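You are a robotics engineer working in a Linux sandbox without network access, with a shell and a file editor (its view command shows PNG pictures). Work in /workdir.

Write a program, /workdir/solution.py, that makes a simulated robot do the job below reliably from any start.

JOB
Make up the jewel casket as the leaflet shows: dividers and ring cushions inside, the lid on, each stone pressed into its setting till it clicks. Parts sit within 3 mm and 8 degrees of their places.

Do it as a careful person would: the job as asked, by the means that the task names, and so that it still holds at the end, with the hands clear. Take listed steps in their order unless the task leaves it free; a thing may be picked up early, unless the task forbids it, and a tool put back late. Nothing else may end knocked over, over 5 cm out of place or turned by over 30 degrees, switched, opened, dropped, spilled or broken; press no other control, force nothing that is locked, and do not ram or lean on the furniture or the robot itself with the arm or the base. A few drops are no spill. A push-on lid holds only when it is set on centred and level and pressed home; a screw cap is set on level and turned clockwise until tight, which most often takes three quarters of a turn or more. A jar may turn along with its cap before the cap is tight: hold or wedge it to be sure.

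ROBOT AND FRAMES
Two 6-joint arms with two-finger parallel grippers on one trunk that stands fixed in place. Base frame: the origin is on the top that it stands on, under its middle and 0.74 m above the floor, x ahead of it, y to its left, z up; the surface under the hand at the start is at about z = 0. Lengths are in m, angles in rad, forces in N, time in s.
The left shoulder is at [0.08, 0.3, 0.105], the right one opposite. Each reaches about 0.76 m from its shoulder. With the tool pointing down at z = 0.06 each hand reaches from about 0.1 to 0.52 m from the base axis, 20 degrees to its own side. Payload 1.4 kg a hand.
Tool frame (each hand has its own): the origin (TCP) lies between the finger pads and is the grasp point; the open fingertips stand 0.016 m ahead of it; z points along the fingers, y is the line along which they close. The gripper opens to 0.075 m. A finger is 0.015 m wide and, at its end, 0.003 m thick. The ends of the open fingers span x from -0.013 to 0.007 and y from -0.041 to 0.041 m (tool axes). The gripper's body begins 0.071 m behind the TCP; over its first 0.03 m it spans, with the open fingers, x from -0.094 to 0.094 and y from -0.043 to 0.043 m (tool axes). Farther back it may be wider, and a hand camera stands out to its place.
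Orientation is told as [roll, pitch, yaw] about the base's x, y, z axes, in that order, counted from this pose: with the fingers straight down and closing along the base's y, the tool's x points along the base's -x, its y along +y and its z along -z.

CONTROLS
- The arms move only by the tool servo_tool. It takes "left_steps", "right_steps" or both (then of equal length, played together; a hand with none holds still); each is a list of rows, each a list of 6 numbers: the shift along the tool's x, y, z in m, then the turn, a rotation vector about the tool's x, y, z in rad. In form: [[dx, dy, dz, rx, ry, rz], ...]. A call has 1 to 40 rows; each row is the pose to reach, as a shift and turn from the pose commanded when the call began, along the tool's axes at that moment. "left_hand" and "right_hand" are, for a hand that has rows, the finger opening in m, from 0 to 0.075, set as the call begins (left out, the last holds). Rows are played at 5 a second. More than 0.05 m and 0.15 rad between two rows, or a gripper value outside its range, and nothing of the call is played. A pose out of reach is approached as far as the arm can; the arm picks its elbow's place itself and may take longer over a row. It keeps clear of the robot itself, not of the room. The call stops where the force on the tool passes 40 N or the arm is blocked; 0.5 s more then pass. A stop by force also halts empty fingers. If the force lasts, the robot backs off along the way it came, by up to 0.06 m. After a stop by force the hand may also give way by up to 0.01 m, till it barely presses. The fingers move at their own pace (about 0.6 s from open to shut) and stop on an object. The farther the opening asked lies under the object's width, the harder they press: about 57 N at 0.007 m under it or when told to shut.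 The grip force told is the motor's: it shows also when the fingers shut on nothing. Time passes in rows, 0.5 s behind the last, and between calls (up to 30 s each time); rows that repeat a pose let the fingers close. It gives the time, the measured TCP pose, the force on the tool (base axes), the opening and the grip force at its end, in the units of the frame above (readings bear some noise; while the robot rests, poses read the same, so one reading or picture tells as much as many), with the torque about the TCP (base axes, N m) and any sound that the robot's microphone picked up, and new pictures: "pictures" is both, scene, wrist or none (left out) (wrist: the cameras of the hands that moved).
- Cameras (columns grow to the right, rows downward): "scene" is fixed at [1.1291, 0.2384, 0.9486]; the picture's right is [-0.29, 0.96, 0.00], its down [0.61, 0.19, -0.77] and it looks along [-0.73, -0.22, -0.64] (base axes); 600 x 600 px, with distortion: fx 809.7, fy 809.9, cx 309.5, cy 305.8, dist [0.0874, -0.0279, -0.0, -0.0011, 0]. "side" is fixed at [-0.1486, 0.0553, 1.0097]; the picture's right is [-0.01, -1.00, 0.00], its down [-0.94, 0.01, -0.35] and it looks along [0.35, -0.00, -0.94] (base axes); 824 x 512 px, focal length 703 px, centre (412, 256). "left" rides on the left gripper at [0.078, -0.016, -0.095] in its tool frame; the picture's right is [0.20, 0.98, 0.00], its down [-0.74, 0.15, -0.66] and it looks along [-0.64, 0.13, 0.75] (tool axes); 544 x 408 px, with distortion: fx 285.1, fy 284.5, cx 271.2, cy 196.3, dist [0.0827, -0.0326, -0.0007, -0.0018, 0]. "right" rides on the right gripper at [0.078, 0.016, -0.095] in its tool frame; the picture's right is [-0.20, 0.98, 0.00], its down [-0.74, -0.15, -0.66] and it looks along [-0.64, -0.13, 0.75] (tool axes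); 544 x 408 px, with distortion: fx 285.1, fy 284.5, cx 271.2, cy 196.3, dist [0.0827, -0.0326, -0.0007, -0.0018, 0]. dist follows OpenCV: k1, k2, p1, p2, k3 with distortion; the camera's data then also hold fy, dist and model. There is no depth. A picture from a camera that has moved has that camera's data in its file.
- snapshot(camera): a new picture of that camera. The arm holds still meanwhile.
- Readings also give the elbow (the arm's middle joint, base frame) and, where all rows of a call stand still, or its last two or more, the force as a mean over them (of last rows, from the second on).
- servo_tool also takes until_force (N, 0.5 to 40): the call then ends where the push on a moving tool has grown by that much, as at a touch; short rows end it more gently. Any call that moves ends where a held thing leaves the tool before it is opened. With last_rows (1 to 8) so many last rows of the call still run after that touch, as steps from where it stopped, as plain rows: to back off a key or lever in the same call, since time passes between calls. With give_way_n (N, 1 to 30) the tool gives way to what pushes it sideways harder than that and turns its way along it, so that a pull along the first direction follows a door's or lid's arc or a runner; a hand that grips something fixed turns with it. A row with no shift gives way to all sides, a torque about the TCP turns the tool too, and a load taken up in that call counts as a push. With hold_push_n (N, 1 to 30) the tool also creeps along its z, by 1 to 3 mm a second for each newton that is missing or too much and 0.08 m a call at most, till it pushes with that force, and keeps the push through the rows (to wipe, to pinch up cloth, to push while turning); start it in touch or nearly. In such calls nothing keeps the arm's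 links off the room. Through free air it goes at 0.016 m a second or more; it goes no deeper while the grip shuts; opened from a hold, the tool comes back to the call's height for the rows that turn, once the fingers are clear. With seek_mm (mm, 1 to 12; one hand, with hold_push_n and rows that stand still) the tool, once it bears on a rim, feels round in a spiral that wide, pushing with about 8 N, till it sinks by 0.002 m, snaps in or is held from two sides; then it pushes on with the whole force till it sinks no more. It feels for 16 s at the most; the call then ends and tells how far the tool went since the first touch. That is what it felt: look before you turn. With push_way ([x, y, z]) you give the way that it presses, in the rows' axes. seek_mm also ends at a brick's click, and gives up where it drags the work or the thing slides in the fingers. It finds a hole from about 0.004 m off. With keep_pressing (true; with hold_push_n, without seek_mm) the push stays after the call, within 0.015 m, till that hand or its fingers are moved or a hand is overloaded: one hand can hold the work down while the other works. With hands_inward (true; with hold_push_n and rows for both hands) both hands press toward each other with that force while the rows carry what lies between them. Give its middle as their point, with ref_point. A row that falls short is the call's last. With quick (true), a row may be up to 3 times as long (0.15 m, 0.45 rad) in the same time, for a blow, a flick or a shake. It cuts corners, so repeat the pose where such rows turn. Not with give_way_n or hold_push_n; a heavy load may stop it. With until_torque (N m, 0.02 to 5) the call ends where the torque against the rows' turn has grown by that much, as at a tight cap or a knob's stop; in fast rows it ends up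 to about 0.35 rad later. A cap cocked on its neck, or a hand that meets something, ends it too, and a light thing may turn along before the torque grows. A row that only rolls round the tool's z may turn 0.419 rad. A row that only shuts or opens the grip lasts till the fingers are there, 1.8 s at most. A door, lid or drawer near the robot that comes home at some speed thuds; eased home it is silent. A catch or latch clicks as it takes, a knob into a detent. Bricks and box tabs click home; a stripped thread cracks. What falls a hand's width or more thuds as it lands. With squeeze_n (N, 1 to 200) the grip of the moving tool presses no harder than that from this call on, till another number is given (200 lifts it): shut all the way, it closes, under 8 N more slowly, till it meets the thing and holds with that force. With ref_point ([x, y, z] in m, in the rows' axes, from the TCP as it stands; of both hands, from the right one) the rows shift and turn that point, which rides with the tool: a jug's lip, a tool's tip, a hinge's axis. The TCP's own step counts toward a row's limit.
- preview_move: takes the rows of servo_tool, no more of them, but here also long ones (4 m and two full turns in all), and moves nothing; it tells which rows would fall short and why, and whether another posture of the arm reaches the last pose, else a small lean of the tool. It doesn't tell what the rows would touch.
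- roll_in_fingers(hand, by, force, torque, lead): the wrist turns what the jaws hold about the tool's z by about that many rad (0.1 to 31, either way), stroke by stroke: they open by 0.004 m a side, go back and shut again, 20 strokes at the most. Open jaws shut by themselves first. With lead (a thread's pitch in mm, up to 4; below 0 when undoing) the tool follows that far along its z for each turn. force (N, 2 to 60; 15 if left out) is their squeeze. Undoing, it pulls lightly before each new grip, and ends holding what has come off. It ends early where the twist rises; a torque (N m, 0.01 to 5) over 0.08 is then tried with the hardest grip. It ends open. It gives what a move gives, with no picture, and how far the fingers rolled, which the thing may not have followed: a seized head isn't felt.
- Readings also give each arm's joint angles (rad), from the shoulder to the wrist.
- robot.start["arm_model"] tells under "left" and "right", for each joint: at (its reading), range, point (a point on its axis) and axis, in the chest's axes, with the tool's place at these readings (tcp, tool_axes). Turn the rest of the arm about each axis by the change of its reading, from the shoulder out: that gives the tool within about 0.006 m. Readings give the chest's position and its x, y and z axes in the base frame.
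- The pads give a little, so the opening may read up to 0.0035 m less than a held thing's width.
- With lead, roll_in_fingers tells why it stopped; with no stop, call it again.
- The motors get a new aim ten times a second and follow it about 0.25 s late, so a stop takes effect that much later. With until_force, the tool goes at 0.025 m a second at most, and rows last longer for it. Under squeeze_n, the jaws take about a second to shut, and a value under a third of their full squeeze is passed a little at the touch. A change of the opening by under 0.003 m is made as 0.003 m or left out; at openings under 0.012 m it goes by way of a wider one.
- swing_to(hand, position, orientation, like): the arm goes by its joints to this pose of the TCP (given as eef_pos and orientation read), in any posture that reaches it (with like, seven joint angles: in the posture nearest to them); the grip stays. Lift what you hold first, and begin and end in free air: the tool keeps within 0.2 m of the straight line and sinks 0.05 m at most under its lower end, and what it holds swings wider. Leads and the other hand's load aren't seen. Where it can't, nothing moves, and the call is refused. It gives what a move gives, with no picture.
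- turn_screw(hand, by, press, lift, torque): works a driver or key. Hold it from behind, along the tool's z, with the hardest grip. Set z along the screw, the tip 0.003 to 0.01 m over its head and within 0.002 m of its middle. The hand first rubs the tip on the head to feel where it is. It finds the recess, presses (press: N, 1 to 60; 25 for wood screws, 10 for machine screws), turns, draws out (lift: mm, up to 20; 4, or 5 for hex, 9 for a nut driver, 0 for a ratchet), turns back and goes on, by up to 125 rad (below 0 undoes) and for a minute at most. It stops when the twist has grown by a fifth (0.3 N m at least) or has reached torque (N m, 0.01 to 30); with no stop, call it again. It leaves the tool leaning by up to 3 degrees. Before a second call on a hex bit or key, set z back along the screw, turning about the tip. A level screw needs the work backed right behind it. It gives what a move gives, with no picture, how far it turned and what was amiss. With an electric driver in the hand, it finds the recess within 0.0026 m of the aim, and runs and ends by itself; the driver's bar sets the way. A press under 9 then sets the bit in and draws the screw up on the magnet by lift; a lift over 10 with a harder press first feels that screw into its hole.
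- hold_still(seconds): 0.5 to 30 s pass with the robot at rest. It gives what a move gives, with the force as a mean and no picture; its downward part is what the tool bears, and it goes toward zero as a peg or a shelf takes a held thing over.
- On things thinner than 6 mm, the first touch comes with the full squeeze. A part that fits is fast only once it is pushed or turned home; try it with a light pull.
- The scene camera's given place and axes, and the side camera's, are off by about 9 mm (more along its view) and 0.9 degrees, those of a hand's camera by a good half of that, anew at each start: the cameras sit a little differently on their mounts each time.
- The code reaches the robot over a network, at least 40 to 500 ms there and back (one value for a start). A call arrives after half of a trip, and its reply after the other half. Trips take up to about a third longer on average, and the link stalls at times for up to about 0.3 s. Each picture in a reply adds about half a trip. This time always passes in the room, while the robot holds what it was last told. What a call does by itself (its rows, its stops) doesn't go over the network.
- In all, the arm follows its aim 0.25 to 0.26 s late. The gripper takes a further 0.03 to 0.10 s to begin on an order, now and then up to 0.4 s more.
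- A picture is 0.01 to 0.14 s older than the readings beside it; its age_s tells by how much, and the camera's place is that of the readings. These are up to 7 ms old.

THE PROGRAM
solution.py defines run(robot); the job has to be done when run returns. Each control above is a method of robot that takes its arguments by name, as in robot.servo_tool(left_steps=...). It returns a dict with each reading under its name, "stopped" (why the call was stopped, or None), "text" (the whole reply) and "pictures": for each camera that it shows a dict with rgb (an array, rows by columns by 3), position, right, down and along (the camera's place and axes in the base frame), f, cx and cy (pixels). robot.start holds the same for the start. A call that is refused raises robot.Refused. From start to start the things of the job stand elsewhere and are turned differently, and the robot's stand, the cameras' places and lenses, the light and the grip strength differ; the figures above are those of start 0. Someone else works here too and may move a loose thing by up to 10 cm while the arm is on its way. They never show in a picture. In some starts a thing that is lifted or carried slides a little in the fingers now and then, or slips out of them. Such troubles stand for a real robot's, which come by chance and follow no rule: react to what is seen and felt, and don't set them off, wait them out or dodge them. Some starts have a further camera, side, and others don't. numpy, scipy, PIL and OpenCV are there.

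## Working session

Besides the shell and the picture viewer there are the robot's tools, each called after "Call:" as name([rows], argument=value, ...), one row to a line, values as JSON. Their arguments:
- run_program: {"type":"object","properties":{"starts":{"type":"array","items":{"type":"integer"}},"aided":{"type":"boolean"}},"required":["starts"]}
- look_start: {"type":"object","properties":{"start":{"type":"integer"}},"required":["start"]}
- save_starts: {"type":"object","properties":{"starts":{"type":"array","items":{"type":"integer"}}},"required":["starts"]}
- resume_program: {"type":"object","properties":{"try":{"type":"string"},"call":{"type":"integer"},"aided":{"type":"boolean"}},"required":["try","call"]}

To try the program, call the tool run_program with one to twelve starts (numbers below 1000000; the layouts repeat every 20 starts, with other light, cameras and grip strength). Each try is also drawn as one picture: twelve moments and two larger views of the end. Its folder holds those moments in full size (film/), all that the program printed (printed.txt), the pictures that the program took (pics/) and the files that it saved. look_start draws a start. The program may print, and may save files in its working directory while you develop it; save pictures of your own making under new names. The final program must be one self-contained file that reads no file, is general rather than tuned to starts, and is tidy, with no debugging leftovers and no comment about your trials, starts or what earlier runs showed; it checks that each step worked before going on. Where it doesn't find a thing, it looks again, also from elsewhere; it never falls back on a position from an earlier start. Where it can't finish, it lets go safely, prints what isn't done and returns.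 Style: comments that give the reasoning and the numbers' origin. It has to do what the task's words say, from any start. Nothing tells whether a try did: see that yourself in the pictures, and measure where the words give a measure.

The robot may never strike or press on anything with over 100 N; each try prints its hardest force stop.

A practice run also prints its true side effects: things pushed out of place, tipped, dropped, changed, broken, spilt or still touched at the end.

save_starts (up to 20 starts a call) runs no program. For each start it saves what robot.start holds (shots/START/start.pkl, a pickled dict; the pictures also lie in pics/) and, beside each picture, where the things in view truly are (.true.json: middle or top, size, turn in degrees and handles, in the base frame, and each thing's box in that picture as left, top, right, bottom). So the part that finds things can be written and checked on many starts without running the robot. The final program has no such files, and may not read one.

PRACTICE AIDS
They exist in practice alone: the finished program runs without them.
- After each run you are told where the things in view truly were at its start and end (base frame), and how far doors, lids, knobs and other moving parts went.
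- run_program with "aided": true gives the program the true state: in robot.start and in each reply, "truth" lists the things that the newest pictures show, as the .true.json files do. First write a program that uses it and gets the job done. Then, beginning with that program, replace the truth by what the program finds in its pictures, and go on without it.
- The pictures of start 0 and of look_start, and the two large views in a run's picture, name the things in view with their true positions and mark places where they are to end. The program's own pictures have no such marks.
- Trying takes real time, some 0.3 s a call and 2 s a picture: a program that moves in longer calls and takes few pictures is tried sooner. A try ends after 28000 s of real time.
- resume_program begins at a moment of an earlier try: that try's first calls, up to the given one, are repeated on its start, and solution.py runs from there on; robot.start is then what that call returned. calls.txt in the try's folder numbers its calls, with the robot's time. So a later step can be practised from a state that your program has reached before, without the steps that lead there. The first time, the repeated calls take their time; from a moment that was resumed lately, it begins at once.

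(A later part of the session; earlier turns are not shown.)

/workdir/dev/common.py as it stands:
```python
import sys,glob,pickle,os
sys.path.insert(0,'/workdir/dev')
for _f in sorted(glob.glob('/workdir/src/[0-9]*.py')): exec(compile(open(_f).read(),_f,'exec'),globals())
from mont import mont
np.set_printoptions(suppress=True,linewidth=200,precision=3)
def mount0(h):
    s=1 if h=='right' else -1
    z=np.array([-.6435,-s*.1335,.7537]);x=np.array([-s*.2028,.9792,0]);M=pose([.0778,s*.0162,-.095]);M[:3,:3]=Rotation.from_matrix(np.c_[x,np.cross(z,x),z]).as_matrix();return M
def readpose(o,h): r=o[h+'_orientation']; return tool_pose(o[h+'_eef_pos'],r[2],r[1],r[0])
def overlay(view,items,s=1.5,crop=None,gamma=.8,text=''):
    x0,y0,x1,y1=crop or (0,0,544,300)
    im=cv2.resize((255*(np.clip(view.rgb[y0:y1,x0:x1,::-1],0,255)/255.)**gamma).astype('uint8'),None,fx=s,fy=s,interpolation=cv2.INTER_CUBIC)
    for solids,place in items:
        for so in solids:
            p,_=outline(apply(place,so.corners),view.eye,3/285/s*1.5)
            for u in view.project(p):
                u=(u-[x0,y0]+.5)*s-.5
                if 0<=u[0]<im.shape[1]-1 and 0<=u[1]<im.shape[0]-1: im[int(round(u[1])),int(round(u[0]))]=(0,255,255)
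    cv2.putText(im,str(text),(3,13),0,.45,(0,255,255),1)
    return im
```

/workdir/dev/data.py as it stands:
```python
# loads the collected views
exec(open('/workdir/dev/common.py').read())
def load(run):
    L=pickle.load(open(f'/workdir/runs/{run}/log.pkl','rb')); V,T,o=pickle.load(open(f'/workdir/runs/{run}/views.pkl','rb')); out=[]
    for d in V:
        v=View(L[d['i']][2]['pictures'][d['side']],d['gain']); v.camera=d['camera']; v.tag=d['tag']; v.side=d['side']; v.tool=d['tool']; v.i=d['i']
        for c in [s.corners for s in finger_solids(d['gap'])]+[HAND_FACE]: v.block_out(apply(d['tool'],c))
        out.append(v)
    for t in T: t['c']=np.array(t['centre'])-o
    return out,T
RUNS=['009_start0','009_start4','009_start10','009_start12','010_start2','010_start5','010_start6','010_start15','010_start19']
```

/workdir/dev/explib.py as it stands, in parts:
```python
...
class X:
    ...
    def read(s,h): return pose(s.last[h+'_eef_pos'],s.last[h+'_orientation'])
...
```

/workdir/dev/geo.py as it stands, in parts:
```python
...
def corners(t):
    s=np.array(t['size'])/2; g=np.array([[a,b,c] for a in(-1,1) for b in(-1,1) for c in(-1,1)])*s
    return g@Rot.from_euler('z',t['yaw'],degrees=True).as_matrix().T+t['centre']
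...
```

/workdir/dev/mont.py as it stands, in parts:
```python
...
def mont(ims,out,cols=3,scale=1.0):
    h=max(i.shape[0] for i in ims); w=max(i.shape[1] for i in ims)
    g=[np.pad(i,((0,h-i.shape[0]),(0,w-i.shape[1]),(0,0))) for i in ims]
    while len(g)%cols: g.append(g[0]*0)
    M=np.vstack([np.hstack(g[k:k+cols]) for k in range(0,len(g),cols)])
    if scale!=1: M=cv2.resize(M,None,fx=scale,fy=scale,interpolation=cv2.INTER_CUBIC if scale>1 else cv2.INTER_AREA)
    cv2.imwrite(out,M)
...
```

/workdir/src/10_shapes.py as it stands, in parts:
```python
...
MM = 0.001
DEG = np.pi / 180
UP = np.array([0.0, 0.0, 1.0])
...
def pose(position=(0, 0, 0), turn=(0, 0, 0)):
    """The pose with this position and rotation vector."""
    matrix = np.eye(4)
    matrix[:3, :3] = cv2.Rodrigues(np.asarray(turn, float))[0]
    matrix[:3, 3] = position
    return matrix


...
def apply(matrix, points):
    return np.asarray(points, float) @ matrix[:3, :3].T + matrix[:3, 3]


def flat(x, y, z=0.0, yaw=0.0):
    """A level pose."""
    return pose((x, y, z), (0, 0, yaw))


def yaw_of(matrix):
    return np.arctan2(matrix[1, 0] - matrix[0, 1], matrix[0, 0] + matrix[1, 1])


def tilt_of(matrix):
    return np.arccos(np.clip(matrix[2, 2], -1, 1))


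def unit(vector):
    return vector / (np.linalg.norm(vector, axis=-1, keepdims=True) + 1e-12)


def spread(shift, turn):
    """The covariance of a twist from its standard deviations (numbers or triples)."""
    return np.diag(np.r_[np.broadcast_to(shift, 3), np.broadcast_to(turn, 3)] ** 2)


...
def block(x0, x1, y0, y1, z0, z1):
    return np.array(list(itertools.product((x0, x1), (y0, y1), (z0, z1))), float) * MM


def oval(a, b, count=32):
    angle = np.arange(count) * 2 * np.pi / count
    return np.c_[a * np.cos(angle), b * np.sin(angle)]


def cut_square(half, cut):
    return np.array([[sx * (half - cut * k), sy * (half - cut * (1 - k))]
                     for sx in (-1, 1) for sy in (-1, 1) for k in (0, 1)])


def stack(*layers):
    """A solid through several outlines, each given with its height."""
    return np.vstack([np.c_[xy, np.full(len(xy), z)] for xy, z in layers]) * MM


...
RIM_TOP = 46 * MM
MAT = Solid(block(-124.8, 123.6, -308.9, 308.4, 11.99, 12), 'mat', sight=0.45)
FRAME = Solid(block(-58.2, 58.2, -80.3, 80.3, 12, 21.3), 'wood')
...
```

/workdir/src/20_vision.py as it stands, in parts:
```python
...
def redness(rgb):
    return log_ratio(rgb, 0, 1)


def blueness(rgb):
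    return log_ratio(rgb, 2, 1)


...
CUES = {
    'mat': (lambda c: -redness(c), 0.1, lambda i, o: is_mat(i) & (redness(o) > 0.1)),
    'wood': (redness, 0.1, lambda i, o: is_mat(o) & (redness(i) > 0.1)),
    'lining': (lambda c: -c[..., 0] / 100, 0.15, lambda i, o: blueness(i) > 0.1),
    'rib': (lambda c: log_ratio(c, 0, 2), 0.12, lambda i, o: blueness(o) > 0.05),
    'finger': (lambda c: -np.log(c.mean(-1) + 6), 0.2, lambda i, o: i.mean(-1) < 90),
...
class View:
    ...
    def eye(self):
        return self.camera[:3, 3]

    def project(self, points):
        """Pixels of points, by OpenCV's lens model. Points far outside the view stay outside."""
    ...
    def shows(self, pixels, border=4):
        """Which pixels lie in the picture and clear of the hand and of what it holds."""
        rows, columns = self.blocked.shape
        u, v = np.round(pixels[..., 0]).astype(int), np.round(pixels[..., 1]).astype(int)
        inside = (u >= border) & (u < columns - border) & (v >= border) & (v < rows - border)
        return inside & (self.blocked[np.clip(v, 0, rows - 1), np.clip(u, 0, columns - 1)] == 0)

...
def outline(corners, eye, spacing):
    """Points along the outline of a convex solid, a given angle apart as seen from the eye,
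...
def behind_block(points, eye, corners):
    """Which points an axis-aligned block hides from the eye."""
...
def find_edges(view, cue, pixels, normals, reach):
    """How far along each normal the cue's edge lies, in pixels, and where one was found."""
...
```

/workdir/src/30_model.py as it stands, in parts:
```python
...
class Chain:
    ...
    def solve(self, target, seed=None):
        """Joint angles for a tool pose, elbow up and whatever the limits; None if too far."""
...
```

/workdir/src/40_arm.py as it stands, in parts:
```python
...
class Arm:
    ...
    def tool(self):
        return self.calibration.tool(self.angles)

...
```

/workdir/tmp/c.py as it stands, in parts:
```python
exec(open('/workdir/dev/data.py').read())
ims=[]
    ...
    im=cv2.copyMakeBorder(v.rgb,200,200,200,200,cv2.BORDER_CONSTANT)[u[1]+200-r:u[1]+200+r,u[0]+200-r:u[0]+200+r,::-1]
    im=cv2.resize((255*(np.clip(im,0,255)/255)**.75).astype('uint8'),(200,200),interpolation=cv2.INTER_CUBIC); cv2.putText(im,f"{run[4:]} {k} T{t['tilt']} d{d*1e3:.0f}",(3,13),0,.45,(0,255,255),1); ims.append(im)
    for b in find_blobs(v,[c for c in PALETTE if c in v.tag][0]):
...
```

View /workdir/tmp/m.png

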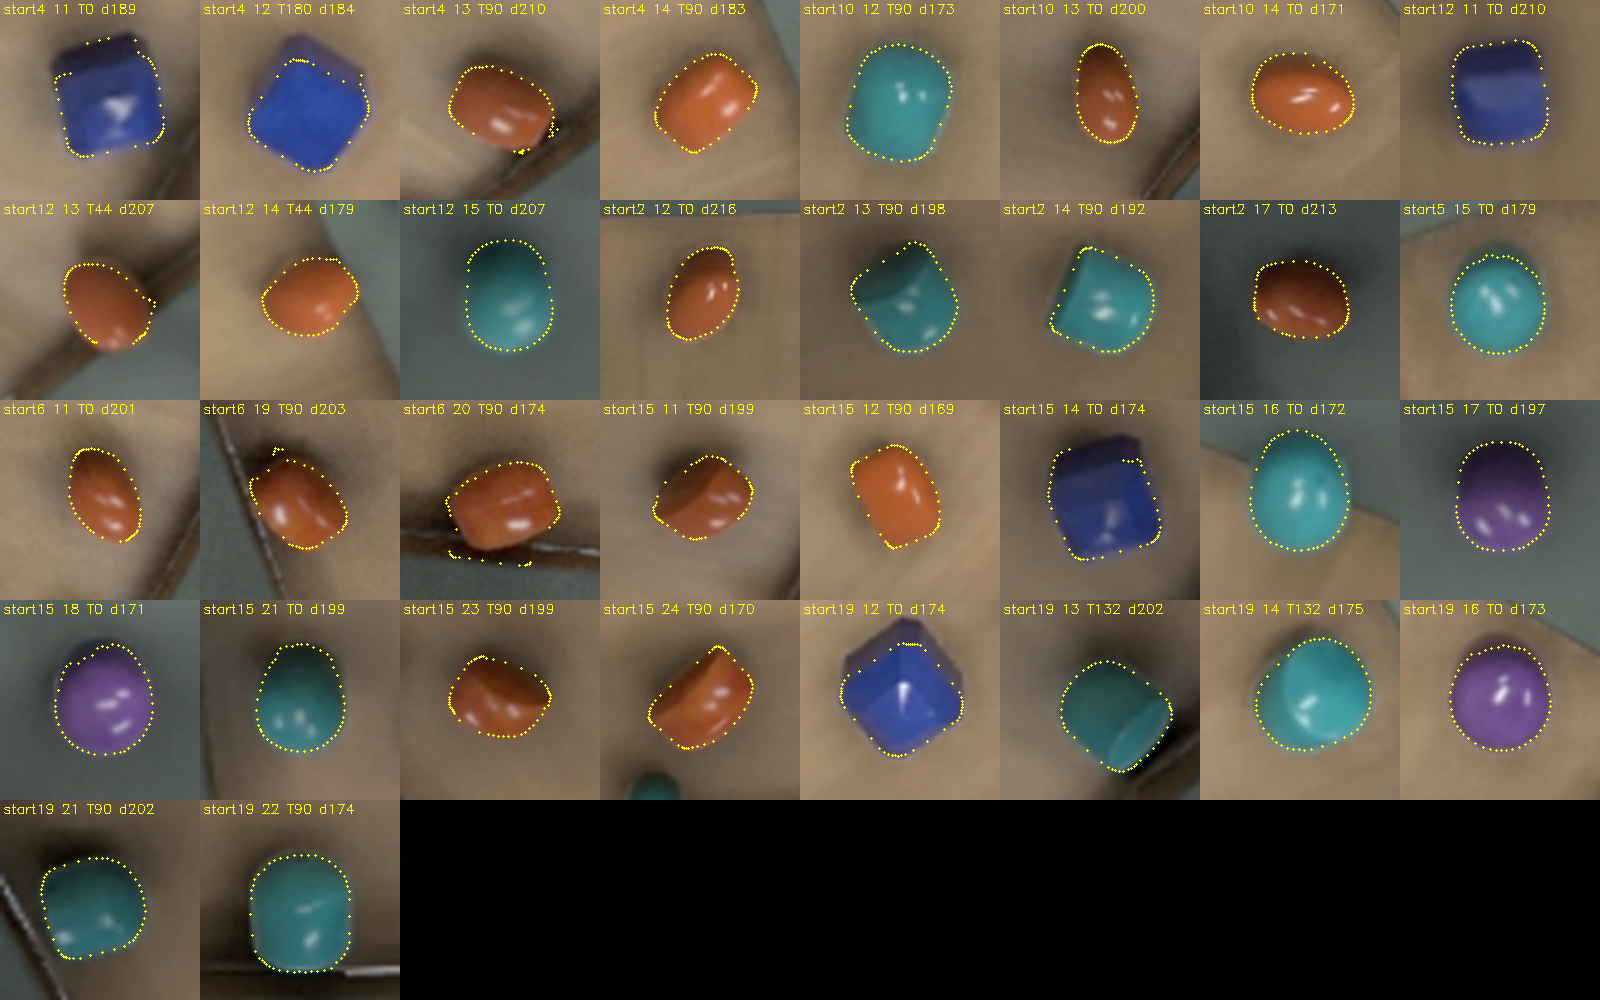

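```bash
cd /workdir; cat > src/25_blobs.py <<'EOF'


# ---------------------------------------------------------------- stones and cushions in pictures

# For each colour: its typical redness and blueness once the picture is balanced on the mat, and
# a looser test that also takes in the glossy sides, which mirror the table.
COLOURS = {
    'turquoise': ((-0.8, 0.0), lambda red, blue: (red < -0.25) & (blue < 0.25)),
    'lapis': ((-0.25, 0.75), lambda red, blue: blue > 0.08 + np.maximum(-red, 0) / 2),
    'amethyst': ((0.38, 0.6), lambda red, blue: (blue > 0.08) & (red > 0)),
    'carnelian': ((0.76, -0.62), lambda red, blue: (red > 0.6) & (blue < -0.2)),
    'cushion': ((0.77, 0.07), lambda red, blue: (red > 0.35) & (np.abs(blue - 0.03) < 0.18)),
}


def chroma(rgb):
    return np.stack([redness(rgb), blueness(rgb)], -1)


def colour_cue(typical):
    return lambda c: chroma(c) @ unit(np.array(typical)), 0.08, lambda inner, outer: True


CUES.update({name: colour_cue(typical) for name, (typical, _) in COLOURS.items()})


class Blob:
    """A patch of one colour, kept as the planes through the eye that touch it all round.
    The convex thing behind the patch touches each of these planes too."""

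    WAYS = oval(1, 1, 36)

    def __init__(self, view, colour, pixels):
        self.eye = view.eye
        # The outermost pixels in each direction are moved onto the exact edge.
        lead = pixels @ self.WAYS.T
        weight = np.exp(2 * (lead - lead.max(0)))
        rim = weight.T @ pixels / weight.sum(0)[:, None]
        rim += self.WAYS * (lead.max(0) - (rim * self.WAYS).sum(1))[:, None]
        offset, found = find_edges(view, colour, rim, self.WAYS, 2.5)
        rim += self.WAYS * np.where(found, offset, 0)[:, None]
        rays = view.rays(rim)
        self.ray = unit(rays.mean(0))
        normals = unit(np.cross(rays, view.rays(rim + self.WAYS[:, ::-1] * (1, -1))))
        normals *= np.sign(((rays - self.ray) * normals).sum(1, keepdims=True))
        clear = found & view.shows(rim[:, None] + oval(1.5, 1.5, 4), 2).all(1)
        self.rays, self.normals, self.rim = rays[clear], normals[clear], rim[clear]

    def drop_planes_behind(self, corners, distance):
        """Where a block hides the thing, the patch ends at the block's outline, not its own."""
        grown = corners + np.sign(corners - corners.mean(0)) * 1.5 * MM
        clear = ~behind_block(self.eye + self.rays * distance, self.eye, grown)
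        self.rays, self.normals, self.rim = self.rays[clear], self.normals[clear], self.rim[clear]

    @property
    def whole(self):
        return len(self.normals) / len(self.WAYS)


def find_blobs(view, colour):
    typical, test = COLOURS[colour]
    tints = chroma(cv2.GaussianBlur(view.rgb, (0, 0), 0.7))
    mask = test(tints[..., 0], tints[..., 1]).astype(np.uint8)
    square = np.ones((3, 3), np.uint8)
    mask = cv2.morphologyEx(mask, cv2.MORPH_OPEN, square)
    count, labels = cv2.connectedComponents(cv2.dilate(mask, square))  # bridges the cushion's slit
    labels *= mask
    blobs = []
    for label in np.flatnonzero(np.bincount(labels.ravel(), minlength=count)[1:] >= 30) + 1:
        pixels = np.argwhere(labels == label)
        if np.linalg.norm(np.median(tints[tuple(pixels.T)], axis=0) - typical) < 0.38:
            blobs.append(Blob(view, colour, pixels[:, ::-1].astype(float)))
    return blobs


def fit_blobs(corners, blobs, guesses, covariance, floors=None, slack=0.7 * MM):
    """Moves a convex shape from each guess until it touches the planes of some blobs.

    Each guess also counts as a measurement, with the covariance of a twist about its own axes.
    Each view may be shifted by about the slack, and its patch swollen or shrunk by blur. Given
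    the heights of some floors, the shape's lowest corner is drawn to the nearest one.
    Gives the poses and their costs (robust sums of squared errors, in standard deviations).
    """
    normals = np.vstack([blob.normals for blob in blobs])
    eyes = np.vstack([np.tile(blob.eye, (len(blob.normals), 1)) for blob in blobs])
    owner = np.repeat(np.eye(len(blobs)), [len(blob.normals) for blob in blobs], axis=0)
    pixel = np.linalg.norm(guesses[0][:3, 3] - eyes, axis=1) / 285
    nuisance = np.hstack([owner * column[:, None] for column in (*(normals.T * slack), pixel / 3)])
    noise, heights = 0.7 * pixel, (normals * eyes).sum(1)
    if floors is not None:  # one more plane, which no view's errors affect
        normals, noise, heights = np.vstack([normals, -UP]), np.r_[noise, 0.4 * MM], np.r_[heights, 0]
        nuisance = np.vstack([nuisance, np.zeros(nuisance.shape[1])])
    prior = np.eye(6 + nuisance.shape[1])
    prior[:6, :6] = np.linalg.inv(covariance)
    guesses = np.array(guesses)
    state, middle = np.zeros((len(guesses), len(prior))), corners.mean(0)
    for width in (8, 6, 4, 3, 2, 2, 2, 2, 2):
        moves = np.tile(np.eye(4), (len(guesses), 1, 1))  # the turns are about the middle
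        moves[:, :3, :3] = Rotation.from_rotvec(state[:, 3:6]).as_matrix()
        moves[:, :3, 3] = state[:, :3] + middle - moves[:, :3, :3] @ middle
        places = guesses @ moves
        local = normals @ places[:, :3, :3]
        lead = local @ (corners - middle).T
        # A softened maximum, so that the touching point glides along faces and does not jump.
        touch = np.exp((lead - lead.max(2, keepdims=True)) / (0.15 * MM))
        touch = touch @ (corners - middle) / touch.sum(2, keepdims=True)
        error = lead.max(2) + local @ middle + places[:, :3, 3] @ normals.T - heights
        error += state[:, 6:] @ nuisance.T
        if floors is not None:
            gaps = error[:, -1:] + floors
            error[:, -1] = np.take_along_axis(gaps, np.abs(gaps).argmin(1)[:, None], 1)[:, 0]
        slope = np.concatenate([normals @ guesses[:, :3, :3],
                                np.cross(touch, local) @ moves[:, :3, :3].transpose(0, 2, 1),
                                np.broadcast_to(nuisance, (len(state), *nuisance.shape))], 2)
        ratio = (error / noise / width) ** 2
        costs = width ** 2 * np.log1p(ratio).sum(1) + ((state @ prior) * state).sum(1)
        pull = (slope / (noise ** 2 * (1 + ratio))[..., None]).transpose(0, 2, 1)
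        state -= np.linalg.solve(pull @ slope + prior,
                                 pull @ error[..., None] + (state @ prior)[..., None])[..., 0]
    return places, costs
EOF
cat > tmp/g.py <<'EOF'
# fit the stones' and cushions' profiles
exec(open('/workdir/dev/data.py').read())
from scipy.optimize import least_squares
def cab(a,b,h0,p=2,h=14):
    t=np.linspace(0,np.pi/2,6)
    return stack((oval(a,b,20),0),*[(oval(a*np.cos(k)**(2/p),b*np.cos(k)**(2/p),20),h0+(h-h0)*np.sin(k)**(2/p)) for k in t[:-1]],(np.zeros((1,2)),h))
def lap(h0,top,cut,half): return stack((cut_square(half,cut),0),(cut_square(half,cut),h0),(cut_square(top,cut*top/half),14))
def cush(r,a,b,h):
    d=unit(np.array(list(itertools.product((0,.5,1),repeat=3)))[1:]); s=np.array(list(itertools.product((-1,1),repeat=3)))
    return (((np.array([a,b,h/2])-r+d*r)[None]*s[:,None]).reshape(-1,3)+[0,0,h/2])*MM
SH={'turquoise':(lambda p:cab(p[2],p[2],p[0],p[1]),[8,2,7]),'amethyst':(lambda p:cab(p[2],p[2],p[0],p[1]),[8,2,8]),'carnelian':(lambda p:cab(p[2],p[3],p[0],p[1]),[8,2,11,7]),'lapis':(lambda p:lap(*p),[9,4,1.5,7]),'cushion':(lambda p:cush(*p),[4,20,18,20])}
OBS={k:[] for k in SH}
for run in RUNS:
  V,T=load(run)
  for name in SH:
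    B=[(v,b) for v in V for b in find_blobs(v,name) if b.whole>.7]
    for t in T:
        if name not in t['name']: continue
        bs=[b for v,b in B if np.linalg.norm(np.cross(t['c']-b.eye,b.ray))<.006 and np.linalg.norm(t['c']-b.eye)<.26]
        for b in bs:
            if t['c'][2]<.015: b.drop_planes_behind(block(-124.8,123.6,-309,308.4,0,12),np.linalg.norm(t['c']-b.eye))
        if len(bs)>=2: OBS[name].append((run,t,bs))
pickle.dump({k:[(r,t,[(b.eye,b.ray,b.rays,b.normals,b.rim) for b in bs]) for r,t,bs in o] for k,o in OBS.items()},open('tmp/obs.pkl','wb'))
from scipy.optimize import minimize
for name,(f,p0) in SH.items():
    O=[o for o in OBS[name] if o[1]['tilt']==0][:14]
    def cost(p,verbose=False):
        C=f(p); s=0
        for run,t,bs in O:
            G=flat(*(t['c']-[0,0,t['size'][2]/2]),t['yaw']*DEG); P,c=fit_blobs(C,bs,[G],spread(.002,[.002,.002,.02]),np.array([0,.012])); s+=c[0]
            if verbose: print('   ',run,len(bs),sum(len(b.normals) for b in bs),c.round(),(P[0][:3,3]-G[:3,3])*1e3)
        return s
    r=minimize(cost,p0,method='Nelder-Mead',options=dict(maxfev=120,initial_simplex=np.vstack([p0,p0+np.eye(len(p0))*.6])))
    print(name,len(O),cost(p0),r.x,r.fun); cost(r.x,True)
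EOF
time python3 tmp/g.py
```

```text
turquoise 14 972.1098203135091 [9.455 1.401 6.265] 709.4740533170136
    009_start0 2 68 [16.] [0.288 1.562 0.089]
    009_start0 2 72 [55.] [-0.673 -0.912  0.062]
    009_start0 2 72 [17.] [-0.636  0.315  0.212]
    009_start4 2 64 [15.] [-0.098 -0.357  0.282]
    009_start4 4 144 [32.] [ 0.225 -0.092  0.359]
    009_start4 2 72 [56.] [-0.162  2.088  0.145]
    009_start10 3 105 [28.] [ 0.225 -0.175  0.144]
    009_start10 4 144 [127.] [0.301 0.036 0.428]
    009_start12 2 72 [38.] [-0.43   0.425  0.321]
    009_start12 6 216 [55.] [-0.081  0.609  0.844]
    009_start12 3 101 [38.] [0.247 0.387 0.359]
    010_start2 3 108 [28.] [0.257 0.485 0.339]
    010_start5 2 72 [45.] [ 0.43  -0.135  0.195]
    010_start5 5 163 [160.] [-0.652  0.852  2.26 ]
amethyst 6 510.9664613089327 [9.698 1.448 7.351] 377.0485504067965
    009_start4 3 100 [41.] [0.357 0.636 0.087]
    009_start12 4 144 [49.] [0.056 0.739 0.622]
    010_start5 5 167 [56.] [-0.418  0.283  0.726]
    010_start6 4 144 [44.] [0.054 0.463 0.329]
    010_start15 7 252 [77.] [0.206 0.124 0.478]
    010_start19 6 216 [110.] [-0.091  0.48   0.436]
carnelian 5 318.70599434863345 [ 9.242  1.476 10.428  6.277] 217.1039547121922
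    009_start10 6 212 [60.] [-0.142  0.421  0.137]
    010_start2 4 138 [31.] [0.486 0.751 0.234]
    010_start2 2 72 [35.] [ 0.298 -0.173  0.046]
    010_start5 4 143 [52.] [0.127 0.226 0.22 ]
    010_start6 4 144 [39.] [0.097 0.349 0.18 ]
lapis 14 785.9613689056462 [8.275 1.794 1.633 6.644] 287.78116057652386
    009_start0 6 204 [18.] [-0.181  0.502  0.525]
    009_start0 4 144 [16.] [-0.379  0.479  0.226]
    009_start4 4 132 [58.] [0.    0.71  0.309]
    009_start10 2 72 [8.] [ 0.097 -0.088  0.004]
    009_start10 4 144 [13.] [0.109 0.014 0.276]
    009_start12 2 72 [13.] [0.107 0.296 0.22 ]
    009_start12 5 180 [18.] [0.132 0.268 0.236]
    010_start2 4 144 [9.] [0.177 0.279 0.112]
    010_start2 2 72 [5.] [0.161 0.649 0.014]
    010_start5 6 208 [23.] [0.172 0.529 0.493]
    010_start6 7 252 [30.] [-0.137 -0.077  0.519]
    010_start6 6 208 [29.] [-0.054  0.516  0.276]
    010_start15 8 286 [39.] [-0.188  0.463  0.443]
    010_start15 2 72 [10.] [0.415 0.76  0.025]
cushion 10 1208.040226583467 [ 3.76  18.825 17.171 18.612] 556.219869968236
    009_start0 2 70 [22.] [-1.058 -1.232  0.136]
    009_start0 3 96 [30.] [-0.921 -0.96   0.291]
    009_start4 3 102 [107.] [-0.284 -1.036  0.075]
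    009_start10 3 104 [32.] [-0.597 -0.926  0.154]
    009_start12 4 137 [117.] [-0.464 -1.318  0.348]
    010_start5 2 69 [34.] [-0.537 -1.49   0.042]
    010_start6 4 143 [124.] [-0.675 -0.715  0.097]
    010_start6 3 107 [41.] [-0.53  -1.169  0.168]
    010_start19 3 96 [34.] [-0.713 -1.317  0.134]
    010_start19 3 108 [16.] [-0.669 -1.296  0.288]
real	0m23.432s
user	0m24.841s
sys	0m0.460s
```

```bash
cd /workdir; sed -i 's/block(-124.8, 123.6, -308.9, 308.4, 11.99, 12)/block(-124.8, 123.8, -309.3, 309.3, 11.99, 12)/' src/10_shapes.py
python3 - <<'EOF'
s=open('/workdir/src/25_blobs.py').read()
s=s.replace("noise, heights = 0.7 * pixel, (normals * eyes).sum(1)","noise, heights = 0.7 * pixel, (normals * eyes).sum(1) + SHRINK * pixel")
s=s.replace("def fit_blobs(","SHRINK = 0.9\n\n\ndef fit_blobs(")
open('/workdir/src/25_blobs.py','w').write(s)
s=open('/workdir/tmp/g.py').read()
a=s.index("SH={"); b=s.index("OBS={")
s=s[:a]+"""SH={'turquoise':(lambda p:cab(7,7,p[1],p[2]),[.9,8.5,2]),'amethyst':(lambda p:cab(8,8,p[1],p[2]),[.9,8.5,2]),'carnelian':(lambda p:cab(11,7,p[1],p[2]),[.9,8.5,2]),'lapis':(lambda p:lap(*p[1:],7),[.5,9,3,1.5]),'cushion':(lambda p:cush(p[1],20,18,20),[1,4])}
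"""+s[b:]
s=s.replace("C=f(p); s=0","global SHRINK; C=f(p); s=0; SHRINK=p[0]").replace("if verbose:","if verbose and 0:")
open('/workdir/tmp/g.py','w').write(s)
EOF
time python3 tmp/g.py
```

```text
turquoise 14 772.3770128363057 [0.966 9.756 1.55 ] 743.5401482458303
amethyst 6 426.4097290576055 [ 0.901 10.093  1.591] 388.68069066871857
carnelian 5 255.05373526431825 [0.837 9.592 1.567] 230.08473220059327
lapis 14 369.8111938928226 [0.524 8.512 2.502 1.844] 286.9424033561203
cushion 10 739.50667105571 [1.567 4.469] 574.9604614631538
real	0m20.575s
user	0m21.994s
sys	0m0.476s
```

```bash
cd /workdir; sed -i 's/SHRINK = 0.9/SHRINK = 0.8/' src/25_blobs.py; cat > tmp/h.py <<'EOF'
exec(open('/workdir/dev/data.py').read())
import time
def cab(a,b): return stack(*[(oval(a*s,b*s,20),z) for s,z in((1,0),(1,9.7),(.9,10.9),(.7,12.2),(.4,13.3),(.1,14))])
def lap(h0,top,cut,half): return stack((cut_square(half,cut),0),(cut_square(half,cut),h0),(cut_square(top,cut*top/half),14))
def cush(r,a,b,h):
    d=unit(np.array(list(itertools.product((0,.5,1),repeat=3)))[1:]); s=np.array(list(itertools.product((-1,1),repeat=3)))
    return (((np.array([a,b,h/2])-r+d*r)[None]*s[:,None]).reshape(-1,3)+[0,0,h/2])*MM
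SH={'turquoise':(cab(6.9,6.9),[0]),'amethyst':(cab(7.9,7.9),[0]),'carnelian':(cab(11,7),[0,45,90,135]),'lapis':(lap(8.5,2.7,1.8,7.2),[0,30,60]),'cushion':(cush(4.2,19.4,17.7,19.3),[0,45,90,135])}
for run in RUNS:
  V,T=load(run); done=[]
  for k,v in enumerate(V):
    name=[n for n in SH if n in v.tag]
    if not name: continue
    name=name[0]; t=min([t for t in T if t['name']==v.tag],key=lambda t:np.linalg.norm(t['c'][:2]-v.tool[:2,3]))
    if any(t is d for d in done): continue
    done.append(t); bs=[b for w in V[k:k+2] for b in find_blobs(w,name) if np.linalg.norm(np.cross(t['c']-b.eye,b.ray))<.008]
    if not bs: print(run,k,name,'none'); continue
    for b in bs:
        if t['c'][2]<.015 and name!='cushion': b.drop_planes_behind(block(-124.8,123.6,-309,308.4,0,12),np.linalg.norm(t['c']-b.eye))
    C,spins=SH[name]; mid=C.mean(0)*0+[0,0,C[:,2].max()/2]; t0=time.time()
    ups=[pose(t['c'])@flat(0,0,0,s*DEG)@pose(-mid) for s in spins]
    P0,c0=fit_blobs(C,bs,ups,spread(.005,[.002,.002,.5]),np.array([0,.012]))
    G=[pose(t['c'])@flat(0,0,0,az*DEG)@pose(turn=(0,ti*DEG,0))@flat(0,0,0,s*DEG)@pose(-mid) for ti in ((0,35) if name=='cushion' else (45,90,135,180)) for az in (range(0,360,45) if 0<ti<180 else [0]) for s in spins]
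    P,c=fit_blobs(C,bs,G,spread(.005,.4),np.array([0,.012])); o=np.argsort(c); b=P[o[0]]
    far=[j for j in o if P[j][:3,2]@b[:3,2]<np.cos(35*DEG)]
    print(run[4:],k,name[:4],'T%d y%d'%(t['tilt'],t['yaw']),'planes',[len(x.normals) for x in bs],'up %.0f y%.0f'%(c0.min(),yaw_of(P0[c0.argmin()])/DEG),'| best %.0f tilt %.0f az %.0f xyaw %.0f'%(c[o[0]],tilt_of(b)/DEG,np.arctan2(b[1,2],b[0,2])/DEG,np.arctan2(b[1,0],b[0,0])/DEG),'| other %.0f tilt %.0f'%(c[far[0]],tilt_of(P[far[0]])/DEG) if far else '',((apply(b,mid)-t['c'])*1e3).round(1),'%.1fs'%(time.time()-t0),'<<<' if (t['tilt']>0) else '')
EOF
python3 tmp/h.py
```

```text
start0 11 turq T0 y124 planes [36, 36] up 17 y3 | best 21 tilt 3 az -178 xyaw -137 | other 23 tilt 179 [-0.9  0.4  0.5] 0.0s 
start0 13 lapi T0 y-131 planes [36, 36] up 6 y49 | best 10 tilt 1 az 76 xyaw 48 | other 20 tilt 179 [0.2 0.8 0.3] 0.0s 
start0 17 turq T0 y-2 planes [36, 36] up 58 y-0 | best 44 tilt 14 az 47 xyaw 87 | other 44 tilt 166 [ 0.2 -0.1  1.5] 0.0s 
start0 19 cush T0 y162 planes [36, 34] up 22 y-19 | best 22 tilt 1 az -100 xyaw -19 | other 143 tilt 36 [-1.1 -1.1  0.1] 0.1s 
start0 21 cush T0 y5 planes [36, 34] up 21 y5 | best 18 tilt 2 az 123 xyaw 5 | other 171 tilt 36 [-1.5 -1.4  0.3] 0.1s 
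start4 11 lapi T0 y124 planes [36, 34] up 36 y35 | best 36 tilt 8 az 111 xyaw 122 | other 44 tilt 172 [-0.1  0.7  1.1] 0.0s 
start4 12 lapi T180 y5 planes [36, 36] up 47 y5 | best 31 tilt 177 az 13 xyaw -175 | other 47 tilt 6 [-0.1  0.9  0. ] 0.0s <<<
start4 13 carn T90 y-69 planes [34, 36] up 109 y105 | best 23 tilt 88 az -159 xyaw -69 | other 41 tilt 100 [-1.   0.1  0.4] 0.1s <<<
start4 17 turq T0 y-113 planes [36, 36] up 19 y-0 | best 23 tilt 2 az -87 xyaw -47 | other 25 tilt 179 [ 0.3 -0.2  0.3] 0.0s 
start4 19 cush T0 y27 planes [36, 30] up 65 y27 | best 65 tilt 1 az 174 xyaw 27 | other 202 tilt 37 [-0.1 -1.3 -0.2] 0.0s 
start10 11 turq T0 y-132 planes [36, 36] up 72 y1 | best 47 tilt 158 az -120 xyaw 48 | other 50 tilt 21 [-0.6  0.  -0.3] 0.0s 
start10 12 turq T90 y180 planes [36, 36] up 99 y-0 | best 6 tilt 77 az 93 xyaw 108 | other 58 tilt 146 [-0.4  1.3  1.2] 0.0s <<<
start10 13 carn T0 y-143 planes [36, 36] up 33 y37 | best 34 tilt 6 az 158 xyaw 36 | other 38 tilt 173 [-0.8  0.5  0.8] 0.1s 
start10 19 lapi T0 y-135 planes [36, 36] up 7 y45 | best 11 tilt 1 az 86 xyaw 45 | other 21 tilt 179 [0.3 0.1 0.2] 0.0s 
start10 21 turq T0 y140 planes [36, 34] up 18 y-2 | best 22 tilt 2 az 65 xyaw 47 | other 22 tilt 178 [ 0.  -0.   0.3] 0.0s 
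start10 23 lapi T0 y85 planes [36, 36] up 9 y-5 | best 13 tilt 1 az -23 xyaw -5 | other 27 tilt 179 [ 0.1 -0.1  0.1] 0.0s 
start10 25 cush T25 y-12 planes [36, 21] up 264 y-21 | best 33 tilt 24 az 4 xyaw -13 | other 212 tilt 97 [-0.4 -0.9 -1.2] 0.0s <<<
start10 26 cush T0 y174 planes [35, 33] up 26 y-6 | best 25 tilt 1 az -179 xyaw -6 | other 213 tilt 54 [-0.7 -1.1 -0.1] 0.0s 
start12 11 lapi T0 y-176 planes [36, 36] up 16 y6 | best 16 tilt 5 az -150 xyaw -83 | other 27 tilt 175 [-0.2  0.3  0.8] 0.0s 
start12 13 carn T44 y93 planes [33, 26] up 72 y88 | best 11 tilt 41 az -95 xyaw -84 | other 11 tilt 140 [0.2 0.3 0.5] 0.1s <<<
start12 15 turq T0 y-91 planes [36, 36] up 20 y1 | best 20 tilt 177 az -83 xyaw -178 | other 22 tilt 3 [-1.4  1.2 -0.2] 0.0s 
start12 19 turq T0 y104 planes [36, 36] up 29 y2 | best 29 tilt 178 az -74 xyaw -179 | other 33 tilt 2 [-1.2 -0.6 -0.2] 0.0s 
start12 21 cush T0 y-46 planes [36, 29] up 34 y134 | best 34 tilt 0 az 141 xyaw 134 | other 266 tilt 52 [ 0.1 -1.2 -0.2] 0.0s 
start12 23 cush T21 y56 planes [36, 36] up 213 y64 | best 23 tilt 20 az 55 xyaw 57 | other 281 tilt 16 [-0.2 -0.9 -1. ] 0.0s <<<
start2 11 carn T0 y60 planes [36, 36] up 40 y58 | best 27 tilt 28 az 92 xyaw -124 | other 28 tilt 151 [-0.4  3.3  3.7] 0.1s 
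start2 13 turq T90 y-80 planes [36, 36] up 102 y-3 | best 8 tilt 83 az 12 xyaw 5 | other 53 tilt 75 [0.9 0.9 0.6] 0.0s <<<
start2 17 carn T0 y149 planes [35, 36] up 15 y147 | best 19 tilt 2 az 175 xyaw 146 | other 24 tilt 179 [0.3 0.2 0.4] 0.1s 
start2 19 cush T41 y162 planes [36, 36] up 321 y-12 | best 11 tilt 41 az 71 xyaw 162 | other 192 tilt 61 [-0.2 -1.1 -0.6] 0.0s <<<
start5 13 amet T0 y-47 planes [36, 32] up 28 y-0 | best 26 tilt 176 az -22 xyaw -180 | other 28 tilt 7 [-0.6  1.3 -0.4] 0.0s 
start5 15 turq T0 y-169 planes [36, 36] up 45 y0 | best 19 tilt 160 az -121 xyaw 179 | other 20 tilt 20 [ 0.2  0.6 -0.2] 0.0s 
start5 17 turq T0 y68 planes [36, 36] up 22 y1 | best 25 tilt 178 az -64 xyaw -180 | other 26 tilt 2 [-1.3  0.7 -0.2] 0.0s 
start5 19 turq T0 y-163 planes [36, 36] up 44 y3 | best 43 tilt 176 az -37 xyaw -179 | other 46 tilt 5 [-0.3  1.4 -0.1] 0.0s 
start5 21 cush T0 y-115 planes [34, 35] up 34 y65 | best 33 tilt 2 az 163 xyaw 65 | other 157 tilt 36 [-0.6 -1.3 -0. ] 0.0s 
start5 23 cush T20 y-50 planes [36, 36] up 253 y135 | best 17 tilt 20 az 91 xyaw 130 | other 207 tilt 33 [-0.4 -1.1 -1.5] 0.0s <<<
start6 11 carn T0 y52 planes [36, 36] up 22 y50 | best 21 tilt 6 az 156 xyaw 49 | other 25 tilt 174 [-0.5  0.4  0.7] 0.1s 
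start6 13 amet T0 y-108 planes [36, 36] up 28 y-3 | best 29 tilt 176 az 22 xyaw 177 | other 30 tilt 4 [-1.2  0.2 -0.2] 0.0s 
start6 17 lapi T0 y-90 planes [36, 36] up 13 y1 | best 15 tilt 4 az -58 xyaw 2 | other 27 tilt 177 [ 0.2 -0.2  0.5] 0.0s 
start6 19 carn T90 y-61 planes [32, 31] up 171 y121 | best 89 tilt 93 az -154 xyaw -64 | other 101 tilt 97 [-0.5 -0.3  0.4] 0.1s <<<
start6 21 turq T0 y7 planes [36, 36] up 31 y0 | best 32 tilt 176 az -76 xyaw -180 | other 35 tilt 3 [-1.3  0.5 -0.2] 0.0s 
start6 23 cush T0 y76 planes [35, 36] up 36 y76 | best 36 tilt 2 az 164 xyaw 76 | other 84 tilt 48 [-1.1 -1.3  0.1] 0.0s 
start6 26 cush T0 y-102 planes [35] up 34 y78 | best 32 tilt 4 az -178 xyaw 79 | other 60 tilt 34 [-0.9 -1.   0.8] 0.0s 
start15 11 carn T90 y-28 planes [35, 36] up 185 y145 | best 14 tilt 89 az 62 xyaw 152 | other 62 tilt 92 [-0.3  1.6  0.3] 0.1s <<<
start15 13 lapi T0 y51 planes [36, 36] up 11 y51 | best 15 tilt 2 az 7 xyaw 52 | other 19 tilt 179 [0.4 0.7 0.3] 0.0s 
start15 15 turq T0 y-134 planes [36, 36] up 31 y1 | best 30 tilt 175 az 95 xyaw -179 | other 33 tilt 6 [-1.6  1.5 -0.2] 0.0s 
start15 17 amet T0 y-87 planes [36, 36] up 33 y2 | best 31 tilt 7 az -127 xyaw -49 | other 32 tilt 173 [-0.1 -0.   0.9] 0.0s 
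start15 21 turq T0 y17 planes [36, 36] up 32 y1 | best 30 tilt 176 az 95 xyaw -180 | other 33 tilt 5 [-0.2 -1.2 -0.2] 0.0s 
start15 23 carn T90 y120 planes [36, 36] up 161 y125 | best 21 tilt 90 az 30 xyaw 120 | other 54 tilt 81 [ 1.4  0.2 -0.1] 0.1s <<<
start15 25 cush T31 y-171 planes [35, 35] up 315 y15 | best 31 tilt 32 az 87 xyaw -171 | other 340 tilt 47 [-0.3 -0.9 -0.3] 0.0s <<<
start15 27 cush T26 y12 planes [34, 36] up 239 y17 | best 27 tilt 24 az 100 xyaw -167 | other 271 tilt 30 [-0.3 -1.5 -0.7] 0.0s <<<
start19 11 lapi T0 y175 planes [36, 34] up 29 y-5 | best 32 tilt 3 az 78 xyaw 84 | other 44 tilt 177 [-0.4  0.8  0.4] 0.0s 
start19 13 turq T132 y29 planes [36, 36] up 121 y0 | best 9 tilt 137 az -61 xyaw 134 | other 20 tilt 41 [0.3 1.  0.1] 0.0s <<<
start19 15 amet T0 y-13 planes [36, 36] up 41 y-2 | best 36 tilt 168 az -50 xyaw 180 | other 37 tilt 14 [-1.2  0.4 -0.3] 0.0s 
start19 19 lapi T0 y-177 planes [36, 36] up 7 y3 | best 10 tilt 2 az 12 xyaw 3 | other 22 tilt 179 [0.2 0.2 0.2] 0.0s 
start19 21 turq T90 y89 planes [36, 36] up 57 y-2 | best 7 tilt 86 az 180 xyaw 179 | other 42 tilt 106 [ 0.1 -0.2  0.4] 0.0s <<<
start19 23 cush T0 y110 planes [36, 36] up 13 y110 | best 11 tilt 2 az -162 xyaw 110 | other 46 tilt 51 [-1.1 -1.2  0.3] 0.0s 
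start19 25 cush T0 y102 planes [36, 26] up 25 y102 | best 25 tilt 1 az -94 xyaw 103  [-1.  -1.5 -0.1] 0.0s 
```

```bash
cd /workdir; cat > tmp/i.py <<'EOF'
s=open('/workdir/tmp/h.py').read(); exec(s[:s.index('for run in RUNS')])
ims=[]
for run,k in (('009_start0',17),('009_start10',11),('010_start5',15),('010_start5',19),('010_start2',11),('010_start6',19),('009_start4',11),('009_start4',19)):
  V,T=load(run)
  for v in V[k:k+2]:
    name=[n for n in SH if n in v.tag][0]; t=min([t for t in T if t['name']==v.tag],key=lambda t:np.linalg.norm(t['c'][:2]-v.tool[:2,3]))
    u=v.project(t['c']).round().astype(int); d=np.linalg.norm(t['c']-v.eye); r=int(max(t['size'])*285/d*.9)+4
    im=cv2.copyMakeBorder(v.rgb,200,200,200,200,cv2.BORDER_CONSTANT)[u[1]+200-r:u[1]+200+r,u[0]+200-r:u[0]+200+r,::-1]
    im=cv2.resize((255*(np.clip(im,0,255)/255)**.75).astype('uint8'),(300,300),interpolation=cv2.INTER_CUBIC); cv2.putText(im,f"{run[4:]} {k} T{t['tilt']} d{d*1e3:.0f}",(3,13),0,.45,(0,255,255),1); ims.append(im)
    D=lambda p,c:cv2.circle(im,tuple(((p-u+r+.5)*150/r-.5).round().astype(int).tolist()),1,c,-1)
    for b in find_blobs(v,name):
        for p in b.rim: D(p,(0,255,255))
    if t['tilt']==0:
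        for p in v.project(outline(apply(flat(*(t['c']-[0,0,t['size'][2]/2]),t['yaw']*DEG),SH[name][0]),v.eye,.006)[0]): D(p,(0,0,255))
mont(ims,'tmp/m.png',6)
EOF
python3 tmp/i.py
```

```text
(no output)
```

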